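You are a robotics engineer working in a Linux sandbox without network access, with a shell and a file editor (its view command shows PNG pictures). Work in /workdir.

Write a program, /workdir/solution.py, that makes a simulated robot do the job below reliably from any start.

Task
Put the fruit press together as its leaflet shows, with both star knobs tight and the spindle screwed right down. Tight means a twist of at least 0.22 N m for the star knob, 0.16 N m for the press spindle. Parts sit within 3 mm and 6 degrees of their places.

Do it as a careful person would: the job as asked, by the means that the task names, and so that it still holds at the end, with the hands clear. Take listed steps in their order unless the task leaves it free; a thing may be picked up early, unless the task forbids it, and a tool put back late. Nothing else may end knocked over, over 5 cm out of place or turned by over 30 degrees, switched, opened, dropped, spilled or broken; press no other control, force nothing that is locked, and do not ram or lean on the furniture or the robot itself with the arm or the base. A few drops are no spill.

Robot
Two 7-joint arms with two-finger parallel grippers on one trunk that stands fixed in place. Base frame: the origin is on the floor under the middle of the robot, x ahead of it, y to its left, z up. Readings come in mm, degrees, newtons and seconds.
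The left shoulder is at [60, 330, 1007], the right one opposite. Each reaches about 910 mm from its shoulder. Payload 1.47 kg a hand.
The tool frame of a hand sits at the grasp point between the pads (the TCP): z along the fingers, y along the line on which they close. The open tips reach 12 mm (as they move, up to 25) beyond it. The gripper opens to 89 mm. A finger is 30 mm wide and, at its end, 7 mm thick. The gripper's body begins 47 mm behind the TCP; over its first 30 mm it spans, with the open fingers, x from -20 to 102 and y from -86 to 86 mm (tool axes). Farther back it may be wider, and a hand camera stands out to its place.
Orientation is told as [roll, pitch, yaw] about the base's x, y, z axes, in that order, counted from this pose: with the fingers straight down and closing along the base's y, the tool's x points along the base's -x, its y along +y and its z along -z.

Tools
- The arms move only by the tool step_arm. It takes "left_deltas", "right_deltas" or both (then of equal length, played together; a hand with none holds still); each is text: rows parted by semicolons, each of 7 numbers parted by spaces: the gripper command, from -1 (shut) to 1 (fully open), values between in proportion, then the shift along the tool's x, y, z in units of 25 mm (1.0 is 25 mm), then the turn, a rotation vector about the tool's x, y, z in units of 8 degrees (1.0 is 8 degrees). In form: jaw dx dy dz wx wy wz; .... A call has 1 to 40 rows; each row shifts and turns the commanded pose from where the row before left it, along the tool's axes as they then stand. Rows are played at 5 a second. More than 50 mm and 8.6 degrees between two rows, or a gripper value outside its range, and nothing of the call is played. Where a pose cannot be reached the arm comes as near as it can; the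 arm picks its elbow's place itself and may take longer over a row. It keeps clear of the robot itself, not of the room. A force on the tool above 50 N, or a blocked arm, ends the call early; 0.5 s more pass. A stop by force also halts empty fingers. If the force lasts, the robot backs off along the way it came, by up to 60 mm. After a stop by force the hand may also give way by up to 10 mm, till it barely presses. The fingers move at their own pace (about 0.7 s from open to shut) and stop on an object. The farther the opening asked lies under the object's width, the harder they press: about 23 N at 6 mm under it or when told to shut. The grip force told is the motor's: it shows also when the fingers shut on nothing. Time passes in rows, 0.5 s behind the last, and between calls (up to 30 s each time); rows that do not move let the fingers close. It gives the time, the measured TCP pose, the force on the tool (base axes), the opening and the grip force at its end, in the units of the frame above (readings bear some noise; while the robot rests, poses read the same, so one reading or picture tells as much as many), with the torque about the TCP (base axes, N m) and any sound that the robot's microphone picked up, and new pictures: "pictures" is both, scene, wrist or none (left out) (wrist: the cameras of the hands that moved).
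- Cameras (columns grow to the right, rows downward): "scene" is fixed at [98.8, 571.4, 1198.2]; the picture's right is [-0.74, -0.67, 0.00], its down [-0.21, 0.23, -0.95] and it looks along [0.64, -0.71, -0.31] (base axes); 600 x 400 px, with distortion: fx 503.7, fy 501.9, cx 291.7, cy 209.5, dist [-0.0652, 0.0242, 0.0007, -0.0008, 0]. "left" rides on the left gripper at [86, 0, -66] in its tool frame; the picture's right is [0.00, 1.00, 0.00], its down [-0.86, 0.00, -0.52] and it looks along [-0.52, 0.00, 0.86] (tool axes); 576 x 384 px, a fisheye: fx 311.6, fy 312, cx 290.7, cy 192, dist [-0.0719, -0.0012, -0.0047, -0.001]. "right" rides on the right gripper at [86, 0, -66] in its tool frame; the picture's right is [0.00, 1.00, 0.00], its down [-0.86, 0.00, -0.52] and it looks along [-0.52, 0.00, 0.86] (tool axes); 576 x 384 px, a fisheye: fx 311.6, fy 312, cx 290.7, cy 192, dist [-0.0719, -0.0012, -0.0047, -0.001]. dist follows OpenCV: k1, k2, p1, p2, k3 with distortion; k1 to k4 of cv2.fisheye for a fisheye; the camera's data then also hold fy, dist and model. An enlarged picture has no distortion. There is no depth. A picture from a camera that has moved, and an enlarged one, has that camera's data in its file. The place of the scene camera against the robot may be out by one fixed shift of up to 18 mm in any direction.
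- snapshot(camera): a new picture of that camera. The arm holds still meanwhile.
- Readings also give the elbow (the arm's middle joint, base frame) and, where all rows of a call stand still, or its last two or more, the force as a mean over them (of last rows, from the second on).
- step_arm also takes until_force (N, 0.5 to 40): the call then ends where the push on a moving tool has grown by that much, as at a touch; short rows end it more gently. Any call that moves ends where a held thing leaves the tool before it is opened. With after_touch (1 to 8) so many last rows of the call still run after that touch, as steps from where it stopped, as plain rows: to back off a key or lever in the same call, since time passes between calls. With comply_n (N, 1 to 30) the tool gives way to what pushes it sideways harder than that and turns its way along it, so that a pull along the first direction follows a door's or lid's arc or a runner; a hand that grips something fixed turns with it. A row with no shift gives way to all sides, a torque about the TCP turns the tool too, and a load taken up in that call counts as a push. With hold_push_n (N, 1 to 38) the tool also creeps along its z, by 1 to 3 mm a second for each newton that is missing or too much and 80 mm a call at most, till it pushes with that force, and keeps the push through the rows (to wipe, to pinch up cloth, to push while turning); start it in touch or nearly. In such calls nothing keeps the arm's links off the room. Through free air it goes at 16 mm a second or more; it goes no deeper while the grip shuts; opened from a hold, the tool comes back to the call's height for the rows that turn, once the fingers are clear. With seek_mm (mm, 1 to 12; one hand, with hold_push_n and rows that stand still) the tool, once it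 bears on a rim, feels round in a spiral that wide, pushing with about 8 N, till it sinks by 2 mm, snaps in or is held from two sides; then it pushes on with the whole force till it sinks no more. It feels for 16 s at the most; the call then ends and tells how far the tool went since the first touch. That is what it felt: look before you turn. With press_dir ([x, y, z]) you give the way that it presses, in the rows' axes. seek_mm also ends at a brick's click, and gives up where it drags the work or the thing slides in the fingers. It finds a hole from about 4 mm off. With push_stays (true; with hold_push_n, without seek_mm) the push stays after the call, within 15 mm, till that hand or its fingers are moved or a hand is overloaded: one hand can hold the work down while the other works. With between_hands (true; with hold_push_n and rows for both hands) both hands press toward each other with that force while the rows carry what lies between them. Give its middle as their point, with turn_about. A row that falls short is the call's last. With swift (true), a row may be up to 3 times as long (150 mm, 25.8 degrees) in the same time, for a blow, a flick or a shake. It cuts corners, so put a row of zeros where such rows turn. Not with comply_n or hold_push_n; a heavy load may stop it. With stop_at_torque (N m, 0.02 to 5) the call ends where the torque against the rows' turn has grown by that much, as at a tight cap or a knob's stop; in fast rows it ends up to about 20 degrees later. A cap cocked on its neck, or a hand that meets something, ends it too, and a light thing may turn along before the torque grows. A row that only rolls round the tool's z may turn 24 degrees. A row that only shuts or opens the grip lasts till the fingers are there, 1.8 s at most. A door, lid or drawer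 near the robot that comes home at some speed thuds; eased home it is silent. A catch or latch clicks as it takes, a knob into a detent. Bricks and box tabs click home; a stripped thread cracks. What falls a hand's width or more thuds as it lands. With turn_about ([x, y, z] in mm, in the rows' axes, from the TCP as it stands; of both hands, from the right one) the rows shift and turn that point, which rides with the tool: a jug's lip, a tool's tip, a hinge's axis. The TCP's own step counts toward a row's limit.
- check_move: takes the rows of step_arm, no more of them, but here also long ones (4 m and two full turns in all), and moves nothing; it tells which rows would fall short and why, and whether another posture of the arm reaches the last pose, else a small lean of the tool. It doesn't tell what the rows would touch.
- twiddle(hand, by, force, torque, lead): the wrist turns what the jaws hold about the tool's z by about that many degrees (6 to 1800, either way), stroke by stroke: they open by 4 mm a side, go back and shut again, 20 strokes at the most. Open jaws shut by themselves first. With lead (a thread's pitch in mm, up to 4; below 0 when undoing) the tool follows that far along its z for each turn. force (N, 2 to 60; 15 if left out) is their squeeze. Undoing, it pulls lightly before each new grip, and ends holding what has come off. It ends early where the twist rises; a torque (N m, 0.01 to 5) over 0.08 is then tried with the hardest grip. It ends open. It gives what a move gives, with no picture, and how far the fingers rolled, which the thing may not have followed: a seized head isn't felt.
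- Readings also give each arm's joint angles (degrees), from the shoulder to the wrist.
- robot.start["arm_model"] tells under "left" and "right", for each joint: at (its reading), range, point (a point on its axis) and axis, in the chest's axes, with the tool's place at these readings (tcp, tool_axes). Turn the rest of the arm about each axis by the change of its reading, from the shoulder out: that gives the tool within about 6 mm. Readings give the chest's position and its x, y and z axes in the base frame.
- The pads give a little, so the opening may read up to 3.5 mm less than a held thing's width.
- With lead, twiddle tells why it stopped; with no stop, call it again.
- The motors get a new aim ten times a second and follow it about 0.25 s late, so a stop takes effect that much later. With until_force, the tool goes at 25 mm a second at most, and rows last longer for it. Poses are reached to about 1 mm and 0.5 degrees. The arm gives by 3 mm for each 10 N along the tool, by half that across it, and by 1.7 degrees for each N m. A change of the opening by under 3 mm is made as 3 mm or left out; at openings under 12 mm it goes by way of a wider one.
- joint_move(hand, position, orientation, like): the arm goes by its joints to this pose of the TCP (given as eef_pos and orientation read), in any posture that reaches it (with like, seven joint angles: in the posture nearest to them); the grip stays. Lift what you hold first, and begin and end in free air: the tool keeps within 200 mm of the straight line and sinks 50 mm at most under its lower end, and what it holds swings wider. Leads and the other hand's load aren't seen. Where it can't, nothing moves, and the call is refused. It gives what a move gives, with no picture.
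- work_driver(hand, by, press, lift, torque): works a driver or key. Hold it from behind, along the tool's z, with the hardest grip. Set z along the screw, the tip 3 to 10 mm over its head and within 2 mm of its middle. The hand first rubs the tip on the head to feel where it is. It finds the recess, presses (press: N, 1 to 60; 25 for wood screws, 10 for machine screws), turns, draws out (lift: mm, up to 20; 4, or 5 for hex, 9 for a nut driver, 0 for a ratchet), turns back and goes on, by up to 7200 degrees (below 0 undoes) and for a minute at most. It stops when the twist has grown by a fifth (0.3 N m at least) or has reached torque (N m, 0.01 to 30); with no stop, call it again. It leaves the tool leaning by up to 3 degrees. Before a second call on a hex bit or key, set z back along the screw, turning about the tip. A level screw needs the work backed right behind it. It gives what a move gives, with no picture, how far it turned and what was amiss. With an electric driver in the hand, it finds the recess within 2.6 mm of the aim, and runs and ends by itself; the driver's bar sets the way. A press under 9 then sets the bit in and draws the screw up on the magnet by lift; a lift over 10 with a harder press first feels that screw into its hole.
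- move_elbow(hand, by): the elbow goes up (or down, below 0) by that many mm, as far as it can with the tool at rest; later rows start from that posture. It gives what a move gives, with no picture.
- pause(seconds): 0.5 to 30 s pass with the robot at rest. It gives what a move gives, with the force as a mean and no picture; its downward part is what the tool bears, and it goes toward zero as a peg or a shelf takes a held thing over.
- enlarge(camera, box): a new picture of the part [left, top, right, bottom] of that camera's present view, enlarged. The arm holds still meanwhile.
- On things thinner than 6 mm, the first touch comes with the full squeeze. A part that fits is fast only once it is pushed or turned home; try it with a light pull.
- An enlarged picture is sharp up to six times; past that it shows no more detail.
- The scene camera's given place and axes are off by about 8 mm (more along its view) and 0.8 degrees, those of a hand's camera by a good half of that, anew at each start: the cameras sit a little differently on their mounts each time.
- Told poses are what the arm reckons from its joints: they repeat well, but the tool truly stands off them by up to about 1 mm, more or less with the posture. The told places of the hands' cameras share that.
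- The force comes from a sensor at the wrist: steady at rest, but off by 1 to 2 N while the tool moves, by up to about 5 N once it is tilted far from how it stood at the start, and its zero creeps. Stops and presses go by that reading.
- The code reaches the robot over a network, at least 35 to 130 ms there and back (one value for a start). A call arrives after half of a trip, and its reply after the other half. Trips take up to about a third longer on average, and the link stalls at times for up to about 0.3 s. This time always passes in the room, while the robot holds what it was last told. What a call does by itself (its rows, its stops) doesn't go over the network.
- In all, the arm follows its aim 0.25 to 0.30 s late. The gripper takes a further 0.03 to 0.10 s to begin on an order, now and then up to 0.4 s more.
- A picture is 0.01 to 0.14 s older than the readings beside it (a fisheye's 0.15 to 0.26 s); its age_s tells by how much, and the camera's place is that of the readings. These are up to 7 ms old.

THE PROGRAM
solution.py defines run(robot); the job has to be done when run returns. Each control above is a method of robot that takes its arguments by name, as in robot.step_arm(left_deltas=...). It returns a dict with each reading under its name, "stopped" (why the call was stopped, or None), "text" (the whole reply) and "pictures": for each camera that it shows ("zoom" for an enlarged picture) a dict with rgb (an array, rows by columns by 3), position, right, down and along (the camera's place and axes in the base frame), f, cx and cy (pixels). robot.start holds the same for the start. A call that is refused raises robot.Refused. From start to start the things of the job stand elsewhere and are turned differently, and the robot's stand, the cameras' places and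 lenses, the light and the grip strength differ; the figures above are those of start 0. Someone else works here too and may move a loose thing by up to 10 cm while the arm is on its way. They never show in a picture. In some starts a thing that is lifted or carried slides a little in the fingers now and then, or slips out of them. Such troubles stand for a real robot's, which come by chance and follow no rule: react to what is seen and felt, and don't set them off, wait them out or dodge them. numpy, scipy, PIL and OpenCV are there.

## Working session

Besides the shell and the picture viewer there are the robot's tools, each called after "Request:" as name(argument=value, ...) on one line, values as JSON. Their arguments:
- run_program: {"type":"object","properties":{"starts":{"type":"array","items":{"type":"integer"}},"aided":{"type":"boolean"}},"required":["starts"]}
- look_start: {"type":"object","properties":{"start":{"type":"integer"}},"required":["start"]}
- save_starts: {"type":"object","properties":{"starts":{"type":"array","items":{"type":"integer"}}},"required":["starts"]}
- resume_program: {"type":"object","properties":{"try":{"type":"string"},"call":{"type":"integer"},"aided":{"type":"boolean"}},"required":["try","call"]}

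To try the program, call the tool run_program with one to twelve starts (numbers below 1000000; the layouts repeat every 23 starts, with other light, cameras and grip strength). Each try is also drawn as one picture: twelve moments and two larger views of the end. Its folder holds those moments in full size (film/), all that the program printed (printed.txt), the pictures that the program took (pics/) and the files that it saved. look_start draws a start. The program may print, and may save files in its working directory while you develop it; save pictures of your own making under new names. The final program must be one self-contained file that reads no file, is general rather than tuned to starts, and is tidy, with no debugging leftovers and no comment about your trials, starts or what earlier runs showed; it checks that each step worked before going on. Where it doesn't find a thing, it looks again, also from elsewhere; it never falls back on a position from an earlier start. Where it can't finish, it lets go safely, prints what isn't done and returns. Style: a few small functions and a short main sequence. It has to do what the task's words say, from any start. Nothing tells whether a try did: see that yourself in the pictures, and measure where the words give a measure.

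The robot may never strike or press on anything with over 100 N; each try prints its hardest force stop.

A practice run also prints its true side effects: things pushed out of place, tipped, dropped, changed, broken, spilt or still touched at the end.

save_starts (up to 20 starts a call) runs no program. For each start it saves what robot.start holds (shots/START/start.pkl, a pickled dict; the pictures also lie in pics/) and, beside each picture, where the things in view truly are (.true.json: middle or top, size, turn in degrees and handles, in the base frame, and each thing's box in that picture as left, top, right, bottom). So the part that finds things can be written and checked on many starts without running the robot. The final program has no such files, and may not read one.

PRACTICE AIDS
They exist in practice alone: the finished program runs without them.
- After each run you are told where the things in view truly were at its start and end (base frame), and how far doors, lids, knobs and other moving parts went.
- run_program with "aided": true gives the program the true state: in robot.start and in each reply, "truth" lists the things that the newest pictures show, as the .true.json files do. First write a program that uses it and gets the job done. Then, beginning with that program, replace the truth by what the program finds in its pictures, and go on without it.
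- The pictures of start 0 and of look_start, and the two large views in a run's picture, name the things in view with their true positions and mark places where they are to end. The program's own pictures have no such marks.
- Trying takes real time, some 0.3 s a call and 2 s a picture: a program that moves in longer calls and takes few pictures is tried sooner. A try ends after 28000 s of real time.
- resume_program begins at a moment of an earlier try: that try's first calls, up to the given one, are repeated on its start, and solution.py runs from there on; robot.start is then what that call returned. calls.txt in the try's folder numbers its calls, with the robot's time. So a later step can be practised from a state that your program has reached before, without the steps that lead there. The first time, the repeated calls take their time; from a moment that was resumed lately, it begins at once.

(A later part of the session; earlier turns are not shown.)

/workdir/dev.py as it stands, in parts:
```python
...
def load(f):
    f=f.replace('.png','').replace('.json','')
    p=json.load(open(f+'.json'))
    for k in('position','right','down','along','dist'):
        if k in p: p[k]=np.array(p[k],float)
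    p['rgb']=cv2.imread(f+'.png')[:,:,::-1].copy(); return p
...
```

```bash
cd /workdir; cat build.py; for f in hooks/*; do echo "#### $f"; cat $f; done; cat ed.py; cat lg.sh; cat st.py; cat rv.py; cat t7.py
```

```text
import sys,glob
src=''.join(open(f).read() for f in sorted(glob.glob('/workdir/src/*.py')))
open('/workdir/core.py','w').write(src)
for h in sys.argv[1:]:
    src+='\n\n'+open(f'/workdir/hooks/{h}.py').read()
open('/workdir/solution.py','w').write(src)
#### hooks/collect.py
import pickle, time
LOG=[]
class Spy:
    def __init__(s,r): s.r=r; s.start=r.start; s.Refused=r.Refused; s.last=r.start
    def __getattr__(s,n):
        def f(**k):
            r=getattr(s.r,n)(**k)
            if 'left_eef_pos' in r: s.last=r
            if n=='enlarge': LOG.append(dict(hand=k['camera'],pic=r['pictures']['zoom'],read={a:b for a,b in s.last.items() if a not in('pictures','truth')},truth=r.get('truth')))
            return r
        return f
def spare(arm,tool):
    back=tool[:3,3]-246.8*tool[:3,2]-arm.shoulder
    h=back@tool[:3,2]; rho=np.sqrt(back@back-h*h)
    return 648.8-np.hypot(rho-76,h)
def run(robot):
    t0=time.time()
    truth=robot.start['truth']
    robot=Spy(robot)
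    ys=[t['centre'][1] for t in truth if t['name']=='basket stave']
    yc=round((min(ys)-210)/50)*50
    print('yc',yc,len(ys))
    arms={s:Arm(robot,s) for s in('left','right')}
    for s,ys in(('right',(-560,-340,-120)),('left',(540,320,100))):
        a=arms[s]; a.opening=0
        for i,y in enumerate(ys):
            g=shift(660,y,1080)@pointing(0,31.2)
            if i==0:
                a.swing_to(g); a.travel([a.aim])
            else: a.travel(line(a.aim,g))
            a.picture(moved(a.pose@CAMERA,(0,0,440)),1000)
        c=np.array([725.,yc,780]); az=bearing(c-a.shoulder)
        for dh,lean in((0,12),(60,40),(0,62),(-60,40)):
            for off in range(0,200,10):
                R=pointing(az+dh,lean); cam=R@CAMERA
                p=c-330*cam[:3,2]-cam[:3,3]-off*np.array([np.cos(np.radians(az)),np.sin(np.radians(az)),0])
                g=shift(*p)@R
                if spare(a,g)>15: break
            print(s,dh,lean,off,p.round())
            if dh==60:
                rows=';'.join(' '.join('%.4f'%v for v in np.r_[-1,step_between(x,y)/(25,25,25,8,8,8)]) for x,y in((a.aim,g),(g,shift(x=300)@g)))
                t1=time.time(); r=robot.check_move(**{s+'_deltas':rows}); print(r,time.time()-t1)
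            try: a.travel(line(a.aim,g))
            except Trouble as e: print(e)
            a.picture(c+(0,0,20),200)
        a.travel(line(a.aim,shift(400,450*(1 if s=='left' else -1),1080)@pointing(0,31)))
        print(robot.last['text'])
    pickle.dump(dict(log=LOG,yc=yc,truth=truth,start={k:v for k,v in robot.start.items()}),open('log.pkl','wb'))
    print('real',time.time()-t0,t0)
#### hooks/full.py
def desc(b,p):
    g=p.grip; t=p.take.pose@g.pose; u=p.put.pose@g.pose; lean=180-tilt_of(g.pose); tip=moved(g.pose,(-15,0,finger_reach(g.width)))
    return '%s %s w%2d lean%2d corner(%.0f %.0f %.0f) take(%.0f %.0f h%.0f c%.1f) put(%.0f %.0f %.0f h%.0f c%.1f) total %.1f'%(p.take.thing.shape.name,p.arm.side[0],g.width,round(lean),*tip,*p.take.pose[:2,3],wrapped(heading_of(t)),p.take.cost,*p.put.pose[:3,3],wrapped(heading_of(u)),p.put.cost,p.cost)
_take=take
def take(bench,plan):
    log('TAKE',desc(bench,plan)); return _take(bench,plan)
_put_in=put_in
def put_in(bench,shape,goal):
    for t in bench.all(shape,True):
        if norm(t.pose[:2,3]-goal.pose[:2,3])<5: return t
    save(bench); log('PUT_IN',shape.name,r1(goal.pose[:3,3]),'real %.0f'%(time.time()-T0))
    t=_put_in(bench,shape,goal); save(bench); log('DONE',shape.name); return t
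_fit2=fit
def fit(views,thing,spans,others=(),frame=None):
    m=_fit2(views,thing,spans,others,frame); tr=getattr(views[0].arm.robot,'truth',None)
    if tr and len(views)==1:
        c=moved(m.pose,thing.shape.middle); n=[t for t in tr if thing.shape.name.split()[-1] in t['name']]
        if n:
            t=min(n,key=lambda t:norm(c-t['centre'])); log('      truth-fit',r1(t['centre']-c),'tilt',t['tilt'],'vs %.1f'%tilt_of(m.pose),'yaw %.1f'%wrapped(t['yaw']-bearing(m.pose[:,0]),180))
    return m
_tw=Arm.twist
def twist(s,axis):
    v=_tw(s,axis); log('      twist %.3f'%v); return v
Arm.twist=twist
T0=time.time()
def restore(robot,path):
    W=pickle.load(open(path,'rb')); s0=pickle.load(open('/workdir/shots/0/start.pkl','rb')); W0=pickle.load(open(os.path.join(os.path.dirname(path),'world.pkl'),'rb'))
    robot.start=dict(robot.start,arm_model=s0['arm_model'],pictures={k:W0['arms'][k]['lens'] for k in('left','right')})
    bench=Bench(robot); bench.table=W['table']; CALL[0]=W['call']
    for n,p,f in W['things']: t=Thing(SHAPES[n],p); t.fitted=f; bench.things.append(t)
    for a in bench.arms:
        a.mount=W['arms'][a.side]['mount']; a.opening=W['arms'][a.side]['opening']
        if a.side==W['active']: bench.active=a
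    return bench
_run=run; _gb=get_bearings; _Bench=Bench
def run(robot):
    global Bench,get_bearings
    robot=Spy(robot); cfg=json.load(open('/workdir/tmp/cfg.json')) if os.path.exists('/workdir/tmp/cfg.json') else {}
    bench=restore(robot,cfg['state']) if robot.start['time']>0 else _Bench(robot)
    Bench=lambda r:bench
    def gb(b):
        if not b.things: _gb(b)
        log(inventory(b)); log('table',b.table,[r1(step_between(np.eye(4),a.mount),2) for a in b.arms]); save(b,'world.pkl')
    get_bearings=gb
    key=[str(int(t['centre'][0])) for t in robot.start.get('truth',[]) if 'hoop' in t['name']]
    STEPS[:]=[s for s in STEPS if s[0] not in cfg.get('skip',[])+cfg.get(key[0] if key else '',[])]
    try: _run(robot)
    except Exception as e: log(traceback.format_exc()); print('FAIL',repr(e))
    save(bench); log('END real %.0f'%(time.time()-T0))
#### hooks/spy.py
import pickle, time, os, sys, traceback, json
SHAPES={s.name:s for s in(BASE,STAVE,RACK,HOOP,PLATE,SLEEVE,BEAM,KNOB,SPINDLE,STAND,LEAFLET)}
LOGF=None; FITS=[]; CALL=[0]; PICS={}
def log(*a):
    global LOGF
    if LOGF is None: LOGF=open('log.txt','w')
    print('[%d]'%CALL[0],*a,file=LOGF,flush=True)
def r1(v,n=1): return '['+' '.join('%.*f'%(n,x) for x in np.ravel(v))+']'
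class Spy:
    def __init__(s,r): s.r=r; s.start=r.start; s.Refused=r.Refused; s.last=r.start
    def __getattr__(s,n):
        def f(**k):
            CALL[0]+=1
            try: r=getattr(s.r,n)(**k)
            except s.r.Refused as e: log('REFUSED',n,e); raise
            if 'left_eef_pos' in r: s.last=r
            if n=='enlarge': r['pictures']['zoom']['call']=CALL[0]; s.truth=r.get('truth')
            elif n in('step_arm','joint_move','pause','twiddle'):
                for side in('left','right'):
                    if side+'_deltas' in k or k.get('hand')==side:
                        known=('time','chest','left_','right_','left joints','right joints')
                        extra=[l for l in r['text'].split('\n') if not l.startswith(known) and not l.startswith('truth')]
                        log('   ',side[0],'t%.0f'%r['time'],len(k.get(side+'_deltas','').split(';')),{a:b for a,b in k.items() if 'deltas' not in a and n=='step_arm' and a!='press_dir'} or '',r1(r[side+'_eef_pos']),r1(r[side+'_orientation']),'F',r1(r[side+'_wrist_force']),'T',r1(r[side+'_wrist_torque'],2),'w',r[side+'_width'],'j',r1(r[side+'_joint angles'],0),*extra)
            return r
        return f
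_View=View.__init__
def _vi(s,picture,arm): _View(s,picture,arm); s.call=picture.get('call'); s.width=arm.width; s.tool=arm.pose
View.__init__=_vi
def dumpthings(things): return [(t.shape.name,t.pose,t.fitted) for t in things]
_fit=fit
def fit(views,thing,spans,others=(),frame=None):
    t=time.time(); m=_fit(views,thing,spans,others,frame); F=shift(*thing.middle) if frame is None else frame
    step=step_between(F,m.pose@inv(thing.pose)@F)
    if len(views)==1 or m.score>.4: log('  fit',thing.shape.name,'pics',views[0].call,len(views),'at',r1(m.pose[:3,3]),'step',r1(step),'of',r1(spans,0),'score %.2f share %.2f'%(m.score,m.share),'%.1fs'%(time.time()-t))
    FITS.append(dict(views=[(v.call,v.arm.side,v.tool,v.width,v.arm.mount) for v in views],shape=thing.shape.name,before=thing.pose,after=m.pose,spans=spans,frame=frame,others=dumpthings(o for o in others if o is not thing),score=m.score,share=m.share))
    return m
def save(bench,name=None):
    pickle.dump(dict(things=dumpthings(bench.things),table=bench.table,call=CALL[0],active=bench.active and bench.active.side,
        arms={a.side:dict(mount=a.mount,opening=a.opening,shoulder=a.shoulder,lens=a.lens if name else None) for a in bench.arms}),open(name or 'state_%d.pkl'%CALL[0],'wb'))
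    pickle.dump(FITS,open('fits.pkl','wb'))
def inventory(bench):
    return ' '.join('%s(%.0f,%.0f|%.0f%s)'%(t.shape.name[-5:],*t.pose[:2,3],bearing(t.pose[:,0]),'L'*int(tilt_of(t.pose)>45)) for t in bench.things if t.shape is not STAVE)
#### hooks/survey.py
def run(robot):
    t0=time.time(); robot=Spy(robot); bench=Bench(robot)
    try:
        get_bearings(bench)
    except Exception: log(traceback.format_exc()); print('FAIL')
    log(inventory(bench)); log('table',bench.table,[r1(step_between(np.eye(4),a.mount),2) for a in bench.arms],'real',time.time()-t0)
    save(bench,'world.pkl')
def sub(p,*pairs):
    p='/workdir/'+p; s=open(p).read()
    for a,b in pairs:
        assert s.count(a)==1,(p,a,s.count(a)); s=s.replace(a,b)
    open(p,'w').write(s)
#!/bin/bash
# lg.sh run from to : log lines between calls, joints cut
awk -v a=${2:-37} -v b=${3:-99999} '{n=substr($1,2)+0; if($1 !~ /^\[/) n=last; last=n; if(n>=a && n<=b) print}' runs/$1/log.txt | sed -E 's/ j \[[^]]*\]//; s/ +/ /g; s/ of \[[^]]*\]//; s/ [0-9.]+s$//' | cut -c1-${4:-230}
"""summary of fits and events in runs"""
from rv import *
import sys,re,os
np.set_printoptions(suppress=True,linewidth=200)
for run in sorted(sum((glob.glob('runs/'+a+'*') for a in sys.argv[1:]),[])):
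    if not os.path.exists(run+'/fits.pkl'): continue
    F=[f for f in fits(run) if len(f['views'])==1 and f['views'][0][0]>36]; print('==',run)
    def step(f):
        fr=shift(*moved(f['before'],SHAPES[f['shape']].middle)) if f['frame'] is None else f['frame']; return step_between(fr,f['after']@inv(f['before'])@fr)
    for i,f in enumerate(F):
        s=step(f); c=f['views'][0][0]; sp=f['spans']; tag=None
        if sp[0]==8 and f['frame'] is not None:
            g=F[i-1]
            if .8*f['score']>g['score'] or max(f['score'],g['score'])<.6: tag='SLID still %.2f'%g['score']
        elif f['frame'] is None and (f['score']<.62 or norm(s[:3])>2.6): tag={4:'hover',2.5:'host',2:'after'}.get(sp[0],'?')
        if tag: print('  ',c,f['shape'],tag,'%.2f sh %.2f'%(f['score'],f['share']),s.round(1))
    L=open(run+'/log.txt').read().split('\n')
    ev=[l.split()[0]+k for l in L for k,p in(('seek','seek_mm'),('thud','thud'),('left','left the tool'),('click','click'),('crack','crack'),('REF','REFUSED'),('short','fell short'),('50N','above 50')) if p in l and l.startswith('[')]
    print('   events',*ev)
    Fm=[(max(abs(float(x)) for x in m.group(2).split()),m.group(1)) for l in L for m in [re.search(r'^(\[\d+\]).* F \[([^]]*)\]',l)] if m]
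    print('   max force',sorted(Fm)[-3:])
"""replay views of a run"""
from ba import *
import json,glob
SHAPES={s.name:s for s in list(globals().values()) if isinstance(s,Shape) and s is not FULL_RACK}
def things_of(d):
    out=[]
    for n,p,f in d: t=Thing(SHAPES[n],p); t.fitted=f; out.append(t)
    return out
@lru_cache(None)
def picmap(run):
    calls=[int(l.split()[0]) for l in open(run+'/calls.txt') if 'enlarge' in l]
    files=sorted(glob.glob(run+'/pics/*_zoom.png'),key=lambda f:int(f.split('/')[-1].split('_')[0]))
    return dict(zip(calls[::-1],files[::-1]))
def view_of(run,rec,mount=None):
    call,side,tool,width,m=rec; p=dev.load(picmap(run)[call]); a=FA(); a.side=side; a.pose=tool; a.width=width; a.mount=m if mount is None else mount
    v=View(p,a); v.call=call; return v
def fits(run): return pickle.load(open(run+'/fits.pkl','rb'))
def survey_of(run):
    W=pickle.load(open(run+'/world.pkl','rb')); F=fits(run)
    return W,[view_of(run,r,W['arms'][r[1]]['mount']) for r in F[0]['views']]
class R: pass
def bench_of(W,things=True):
    r=R(); r.start=pickle.load(open('shots/0/start.pkl','rb')); b=Bench(r); b.table=W['table']
    if things: b.things=things_of(W['things'])
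    return b
def show_fits(run,calls,name='f',size=400,cols=4):
    ims=[]
    for f in fits(run):
        if len(f['views'])==1 and f['views'][0][0] in calls:
            v=view_of(run,f['views'][0]); im=cv2.resize(draw(v,[Thing(SHAPES[f['shape']],f['after'])],things_of(f['others'])),(size,size),interpolation=cv2.INTER_AREA)
            cv2.putText(im,'%d %s %.2f'%(v.call,f['shape'],f['score']),(4,16),0,.55,(255,255,0),1); ims.append(im)
    grid_show(name,ims,cols)
def grid_show(name,ims,cols=4):
    cols=min(cols,len(ims)); ims=ims+[np.zeros_like(ims[0])]*(-len(ims)%cols)
    dev.show(name,np.vstack([np.hstack(ims[i:i+cols]) for i in range(0,len(ims),cols)]))
from data import *
import sys
Wd=pickle.load(open('tmp/worlds.pkl','rb'))
SH=dict(base=BASE,rack=RACK,leaflet=LEAFLET,hoop=HOOP,plate=PLATE,beam=BEAM,sleeve=SLEEVE,knob=KNOB,spindle=SPINDLE,stand=STAND,stave=STAVE)
class R: pass
def mk(s,dy=0):
    r=R(); r.start=pickle.load(open(f'shots/{s}/start.pkl','rb')); b=Bench(r)
    b.things=[Thing(SH[k.rstrip('0123456789')],shift(y=dy)@p) for k,p in Wd[s].items()]; return b
def desc(b,p):
    g=p.grip; t=p.take.pose@g.pose; u=p.put.pose@g.pose; lean=180-tilt_of(g.pose); tip=moved(g.pose,(-15,0,finger_reach(g.width)))
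    return '%s w%2d lean%2d corner(%4.0f %3.0f %3.0f) take(%4.0f %4.0f h%4.0f c%.1f gap%.1f) put(h%4.0f c%.1f gap%.1f z%.0f) total %.1f'%(p.arm.side[0],g.width,round(lean),*tip,*p.take.pose[:2,3],wrapped(heading_of(t)),p.take.cost,b.clearance(p.arm,t,g.opening,p.take.thing),wrapped(heading_of(u)),p.put.cost,b.clearance(p.arm,u,g.opening,p.take.thing),p.put.pose[2,3],p.cost)
def do(b,name,things,goal):
    t=time.time(); p=b.plan(things,goal)
    if name in('30','-30','-60','60','spind') or not p: print(name.ljust(6),desc(b,p) if p else 'NONE','%.1fs'%(time.time()-t))
    th=p.take.thing if p else things[0]; th.pose=goal.pose; th.fitted=True
    if p: b.active=p.arm
if __name__=='__main__':
  order=[0,-60,60,-30,-90,-120,30,-150,90,120,150,180]
  for s,dy in((0,0),(4,50),(3,0),(5,0),(6,0),(4,0)):
    b=mk(s,dy); B=b.all(BASE)[0].pose; print('start',s,B[:3,3])
    for a in order: do(b,str(a),b.all(STAVE),Goal(None,B@turn('z',a)@shift(60,0,27)@turn('z',90),112,19,(0,5,9,14)))
    do(b,'hoop',b.all(HOOP),Goal(None,B@shift(z=113),40,14,(0,5,9)))
    do(b,'plate',b.all(PLATE),Goal(None,B@shift(z=46),105,85))
    for y in(118,-118): do(b,'sleeve',b.all(SLEEVE),Goal(None,B@shift(0,y,100),106,92))
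    do(b,'beam',b.all(BEAM),Goal(None,B@shift(z=160)@turn('z',90),46,32))
    for y in(118,-118): do(b,'knob',b.all(KNOB),Goal(None,B@shift(0,y,191),18,0,(0,),60))
    do(b,'spind',b.all(SPINDLE),Goal(None,B@shift(z=152),52,36,(0,),60))
```

```bash
cd /workdir; ls runs; ls shots; ls runs/014_start1; nproc; free -g; cat runs/014_start1/printed.txt | tail -20
```

```text
002_start2
003_start2
004_start2
005_start2
006_start2
007_start2
008_start2
009_start2
010_start0
010_start1
010_start3
010_start4
010_start5
010_start6
011_start0
011_start2
011_start7
011_start8
012_start0
012_start2
012_start7
012_start8
013_start0
013_start2
013_start7
013_start8
014_start0
014_start1
014_start2
014_start7
014_start8
014_start9
0
1
10
11
12
13
14
15
16
17
18
19
2
3
4
5
6
7
8
9
calls.txt
film
film.png
fits.pkl
log.txt
pics
printed.txt
solution.py
state_111.pkl
state_127.pkl
state_143.pkl
state_159.pkl
state_175.pkl
state_190.pkl
state_197.pkl
state_36.pkl
state_51.pkl
state_66.pkl
state_81.pkl
state_96.pkl
world.pkl
2
               total        used        free      shared  buff/cache   available
Mem:               3           0           3           0           0           3
Swap:              0           0           0
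FAIL Trouble('the left arm was stopped: stopped in row 10 (left hand): the held thing left the tool; the commanded pose is now the measured one')
```

```bash
cd /workdir; tail -32 runs/014_start1/log.txt | grep -v '^ \|Trace' | cut -c1-260 | tail -14; echo; tail -32 runs/014_start2/log.txt | grep -v '^ \|Trace' | cut -c1-260 | tail -14; tail -3 runs/014_start1/calls.txt | cut -c1-1200; python - <<E
import json,glob
f=sorted(glob.glob('shots/2/pics/*scene.true.json'))[0]
d=json.load(open(f))
d=d if isinstance(d,list) else d.get('things',d)
seen=set()
for t in d:
    if t['name'] not in seen: print(t); seen.add(t['name'])
E
```

```text
[192]       truth-fit [0.2 0.7 1.0] tilt 0 vs 0.0 yaw 0.1
[193]     l t349 4  [634.1 261.4 902.2] [-0.4 25.0 179.8] F [-1.7 0.1 1.8] T [-0.02 -0.13 -0.01] w 28.9 j [5 12 2 124 -11 20 16]
[194]     l t351 6 {'until_force': 6} [633.7 260.7 862.8] [0.1 25.1 -180.0] F [-1.9 0.1 2.2] T [0.00 -0.15 -0.02] w 28.9 j [5 16 1 125 -12 14 18]
[195]     l t352 1  [633.6 260.7 862.9] [0.1 25.1 -180.0] F [-1.8 0.0 2.2] T [0.01 -0.14 -0.01] w 24.0 j [5 16 1 125 -12 14 18]
[196]     l t354 5  [634.2 261.4 888.0] [0.1 25.1 -180.0] F [-1.9 0.1 1.4] T [-0.01 -0.17 -0.01] w 24.0 j [4 13 2 124 -11 18 16]
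[197]     l t356 14  [658.3 56.8 999.4] [-0.2 24.9 161.3] F [-1.3 -0.3 1.7] T [0.07 -0.10 0.03] w 0.0 j [15 19 12 97 -10 40 13] heard: thud stopped in row 10 (left hand): the held thing left the tool; the commanded pose is now the measured one
<run_path>.Trouble: the left arm was stopped: stopped in row 10 (left hand): the held thing left the tool; the commanded pose is now the measured one

[197] END real 628

[209]       truth-fit [0.3 1.1 -0.2] tilt 0 vs 0.0 yaw -0.0
[210]     l t382 4  [634.0 304.5 903.1] [0.0 40.1 90.0] F [0.2 0.0 -0.2] T [-0.01 0.03 0.01] w 16.8 j [-4 30 -10 93 46 75 -122]
[211]     l t385 6 {'until_force': 6} [633.5 304.1 864.5] [0.0 40.0 90.0] F [0.2 -0.1 0.1] T [0.02 0.04 0.01] w 16.8 j [-4 33 -9 95 47 71 -125]
[212]     l t386 1  [633.6 304.3 864.5] [0.0 40.0 90.3] F [0.0 -0.2 0.0] T [0.03 0.01 0.02] w 10.1 j [-4 32 -9 95 47 71 -125]
[213]     l t387 5  [633.5 304.3 889.6] [-0.1 40.0 90.3] F [0.1 0.4 -0.6] T [-0.08 0.01 0.01] w 10.1 j [-4 30 -9 94 46 73 -123]
[214]     l t390 16  [648.6 111.9 961.0] [0.0 40.0 90.3] F [0.1 0.0 0.0] T [0.00 0.02 0.01] w 0.0 j [11 27 -4 90 47 66 -103] stopped in row 8 (left hand): the held thing left the tool; the commanded pose is now the measured one
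<run_path>.Trouble: the left arm was stopped: stopped in row 8 (left hand): the held thing left the tool; the commanded pose is now the measured one

[214] END real 684
195 352.0 s step_arm
196 353.7 s step_arm
197 356.3 s step_arm
{'name': 'basket stave', 'centre': [634.0, 300.0, 796.0], 'size': [24.0, 10.0, 100.0], 'yaw': -90.0, 'tilt': 0, 'foot_top_z': [746.0, 846.0], 'box': [242, 306, 259, 370]}
{'name': 'basket hoop', 'centre': [786.0, -358.0, 749.0], 'size': [142.0, 142.0, 18.0], 'yaw': 160.0, 'tilt': 0, 'foot_top_z': [740.0, 758.0], 'box': [346, 206, 402, 231]}
{'name': 'pressing plate', 'centre': [884.0, 251.0, 782.0], 'size': [106.0, 106.0, 85.0], 'yaw': -135.0, 'tilt': 0, 'foot_top_z': [740.0, 825.0], 'handles': [[884.0, 251.0, 808.0]], 'box': [136, 258, 196, 319]}
{'name': 'press crossbeam', 'centre': [545.0, -54.0, 754.0], 'size': [280.0, 36.0, 28.0], 'yaw': -98.0, 'tilt': 0, 'foot_top_z': [740.0, 768.0], 'box': [358, 259, 455, 326]}
{'name': 'spacer sleeve', 'centre': [523.0, 122.0, 770.0], 'size': [22.0, 21.0, 60.0], 'yaw': 20.0, 'tilt': 0, 'foot_top_z': [740.0, 800.0], 'box': [370, 307, 387, 347]}
```

```bash
cd /workdir; ls runs/014_start1/film runs/014_start2/film; cat dev.py | head -40; cat ba.py | head -60
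```

```text
runs/014_start1/film:
00_0s.png
01_17s.png
02_46s.png
03_71s.png
04_88s.png
05_114s.png
06_137s.png
07_174s.png
08_206s.png
09_252s.png
10_314s.png
11_356s.png

runs/014_start2/film:
00_0s.png
01_17s.png
02_46s.png
03_75s.png
04_99s.png
05_119s.png
06_148s.png
07_176s.png
08_230s.png
09_273s.png
10_340s.png
11_390s.png
import json,cv2,numpy as np
np.set_printoptions(precision=2,suppress=True,linewidth=200)
def load(f):
    f=f.replace('.png','').replace('.json','')
    p=json.load(open(f+'.json'))
    for k in('position','right','down','along','dist'):
        if k in p: p[k]=np.array(p[k],float)
    p['rgb']=cv2.imread(f+'.png')[:,:,::-1].copy(); return p
def ray(p,u):
    x=(u[0]-p['cx'])/p['f']; y=(u[1]-p['cy'])/p.get('fy',p['f'])
    if p.get('model')=='fisheye':
        x,y=cv2.fisheye.undistortPoints(np.array([[[x,y]]]),np.eye(3),p['dist'])[0,0]
    d=p['right']*x+p['down']*y+p['along']; return d/np.linalg.norm(d)
def onz(p,u,z):
    d=ray(p,u); return p['position']+d*(z-p['position'][2])/d[2]
def tri(obs):
    A=np.zeros((3,3));b=np.zeros(3)
    for p,u in obs:
        d=ray(p,u);M=np.eye(3)-np.outer(d,d);A+=M;b+=M@p['position']
    return np.linalg.solve(A,b)
import pickle
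from scipy.spatial.transform import Rotation as Rot
from scipy.optimize import least_squares
from base0 import project, ori2R, lean
def corrected(p,c):
    q=dict(p); A=np.stack([p['right'],p['down'],p['along']],1)
    q['position']=p['position']+A@c[:3]; A=A@Rot.from_rotvec(np.radians(c[3:6])).as_matrix()
    q['right'],q['down'],q['along']=A.T; return q
def ortho(p,x0,x1,y0,y1,z,s):
    X,Y=np.meshgrid(np.arange(x1,x0,-1/s),np.arange(y1,y0,-1/s),indexing='ij')
    u=project(p,np.stack([X.ravel(),Y.ravel(),np.full(X.size,z)],1)).reshape(*X.shape,2).astype(np.float32)
    return cv2.remap(p['rgb'],u[...,0],u[...,1],cv2.INTER_CUBIC)
def show(name,img): cv2.imwrite('/workdir/tmp/'+name+'.png',np.ascontiguousarray(img[:,:,::-1]))
"""offline: fits shape dimensions, thing poses and camera mounts to many views"""
from core import *
import pickle, dev, time, scipy.sparse as sp, scipy.sparse.linalg as spl
from cal2 import tile
class FA: pass
def mkview(l,mount=None):
    a=FA(); a.side=l['hand']; a.load=None; Arm.read(a,l['read']); a.mount=np.eye(4) if mount is None else mount; return View(l['pic'],a)
def draw(v,things,others=(),box=None,scale=1):
    im=np.ascontiguousarray(cv2.resize((255*(v.rgb/255.)**.75).astype(np.uint8),None,fx=scale,fy=scale,interpolation=cv2.INTER_CUBIC))
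    for t in things:
        P,N,s=v.outline(t,[o for o in others if o is not t],count=120)
        for u in (v.project(P)+.5)*scale-.5: cv2.circle(im,(int(u[0]*16),int(u[1]*16)),14,(0,255,0),-1,cv2.LINE_AA,4)
    return im
def crop(v,things,others=(),size=400,margin=1.15):
    u=np.vstack([v.project(moved(t.pose,t.shape.points)) for t in things]); c=(u.min(0)+u.max(0))/2; h=min(np.ptp(u,axis=0).max()/2*margin+4,288)
    s=size/2/h; im=draw(v,things,others,scale=s); c=c*s
    return cv2.warpAffine(im,np.array([[1,0,round(size/2-c[0])],[0,1,round(size/2-c[1])]],float),(size,size))
def tagged(v,thing,others,step=3.):
    """outline points as (solid, i, j, t)"""
    out=[]
    for k,s in enumerate(thing.shape.solids):
        if not s.seen: continue
        C=moved(thing.pose,s.corners); U=v.project(C); idx=cv2.convexHull(U.astype(np.float32),returnPoints=False)[:,0]
        acc=0
        for i,j in zip(idx,np.roll(idx,-1)):
            d=U[j]-U[i]; L=norm(d)
            if L<1e-6 or L>3000: continue
            for m in np.arange(-acc%step,L,step): out.append((k,i,j,m/L,d[1]/L,-d[0]/L))
            acc+=L
    out=np.array(out); P=pts(thing.shape,out); W=moved(thing.pose,P)
    ok=~v.hidden(W,[v.hand,thing,*others])
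    return out[ok]
def pts(shape,tags):
    off=np.cumsum([0]+[len(s.corners) for s in shape.solids]); C=np.vstack([s.corners for s in shape.solids])
    k=off[tags[:,0].astype(int)]; a=C[k+tags[:,1].astype(int)]; b=C[k+tags[:,2].astype(int)]
    return a+tags[:,3:4]*(b-a)
def bundle(make,dims,obs,poses,pose_sig,mounts,mount_sig,view_sig=(.6,.6,.6,.06,.06,.06),dim_sig=3.,rounds=(3,2,2,1.5,1.5),verbose=True):
    """obs: list of (view, posekey, mountkey, others)"""
    names=list(dims); th=np.array([dims[n] for n in names],float); th0=th.copy(); n=len(th)
    pk=list(poses); mk=list(mounts); X=np.zeros(6*(len(pk)+len(mk)+len(obs)))
    sig=np.r_[np.full(n,dim_sig),np.tile(pose_sig,len(pk)),np.tile(mount_sig,len(mk)),np.tile(view_sig,len(obs))]+1e-6
    def state(i):
        v,p,m,_=obs[i]; a=6*pk.index(p); b=6*(len(pk)+mk.index(m)); c=6*(len(pk)+len(mk)+i); return a,b,c
    for reach in rounds:
        shape=make(**dict(zip(names,th))); shapes=[make(**dict(zip(names,th+.1*e))) for e in np.eye(n)]
        rows=[];rhs=[];W=[]
        for i,(v,p,m,others) in enumerate(obs):
            a,b,c=state(i); T=poses[p]@nudge(X[a:a+6]); v.arm.mount=mounts[m]@nudge(X[b:b+6])@nudge(X[c:c+6])
            tags=tagged(v,Thing(shape,T),others)
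            if len(tags)<10: continue
            N=tags[:,4:6]; Lp=pts(shape,tags); P=moved(T,Lp); u=v.project(P)
            off,st=nearest_edges(lambda o:v.edge_strength(P,N,o),reach)
            J=np.zeros((len(P),len(sig)))
            for k in range(n): J[:,k]=10*((v.project(moved(T,pts(shapes[k],tags)))-u)*N).sum(1)
            J[:,n+a:n+a+6]=v.rates(P,N,T); Jc=-v.rates(P,N,v.camera); J[:,n+b:n+b+6]=Jc; J[:,n+c:n+c+6]=Jc
            rows.append(sp.csr_matrix(J)); rhs.append(off); W.append(st**2)
        J=sp.vstack(rows); r=np.concatenate(rhs); W=np.concatenate(W); cur=np.r_[th-th0,X]; d=np.zeros(len(sig))
        for _ in range(6):
            w=W/(1+((r-J@d)/.7)**2)
            H=(J.T@J.multiply(w[:,None])).toarray()+np.diag(1/sig**2); d=np.linalg.solve(H,J.T@(w*r)-cur/sig**2)
```

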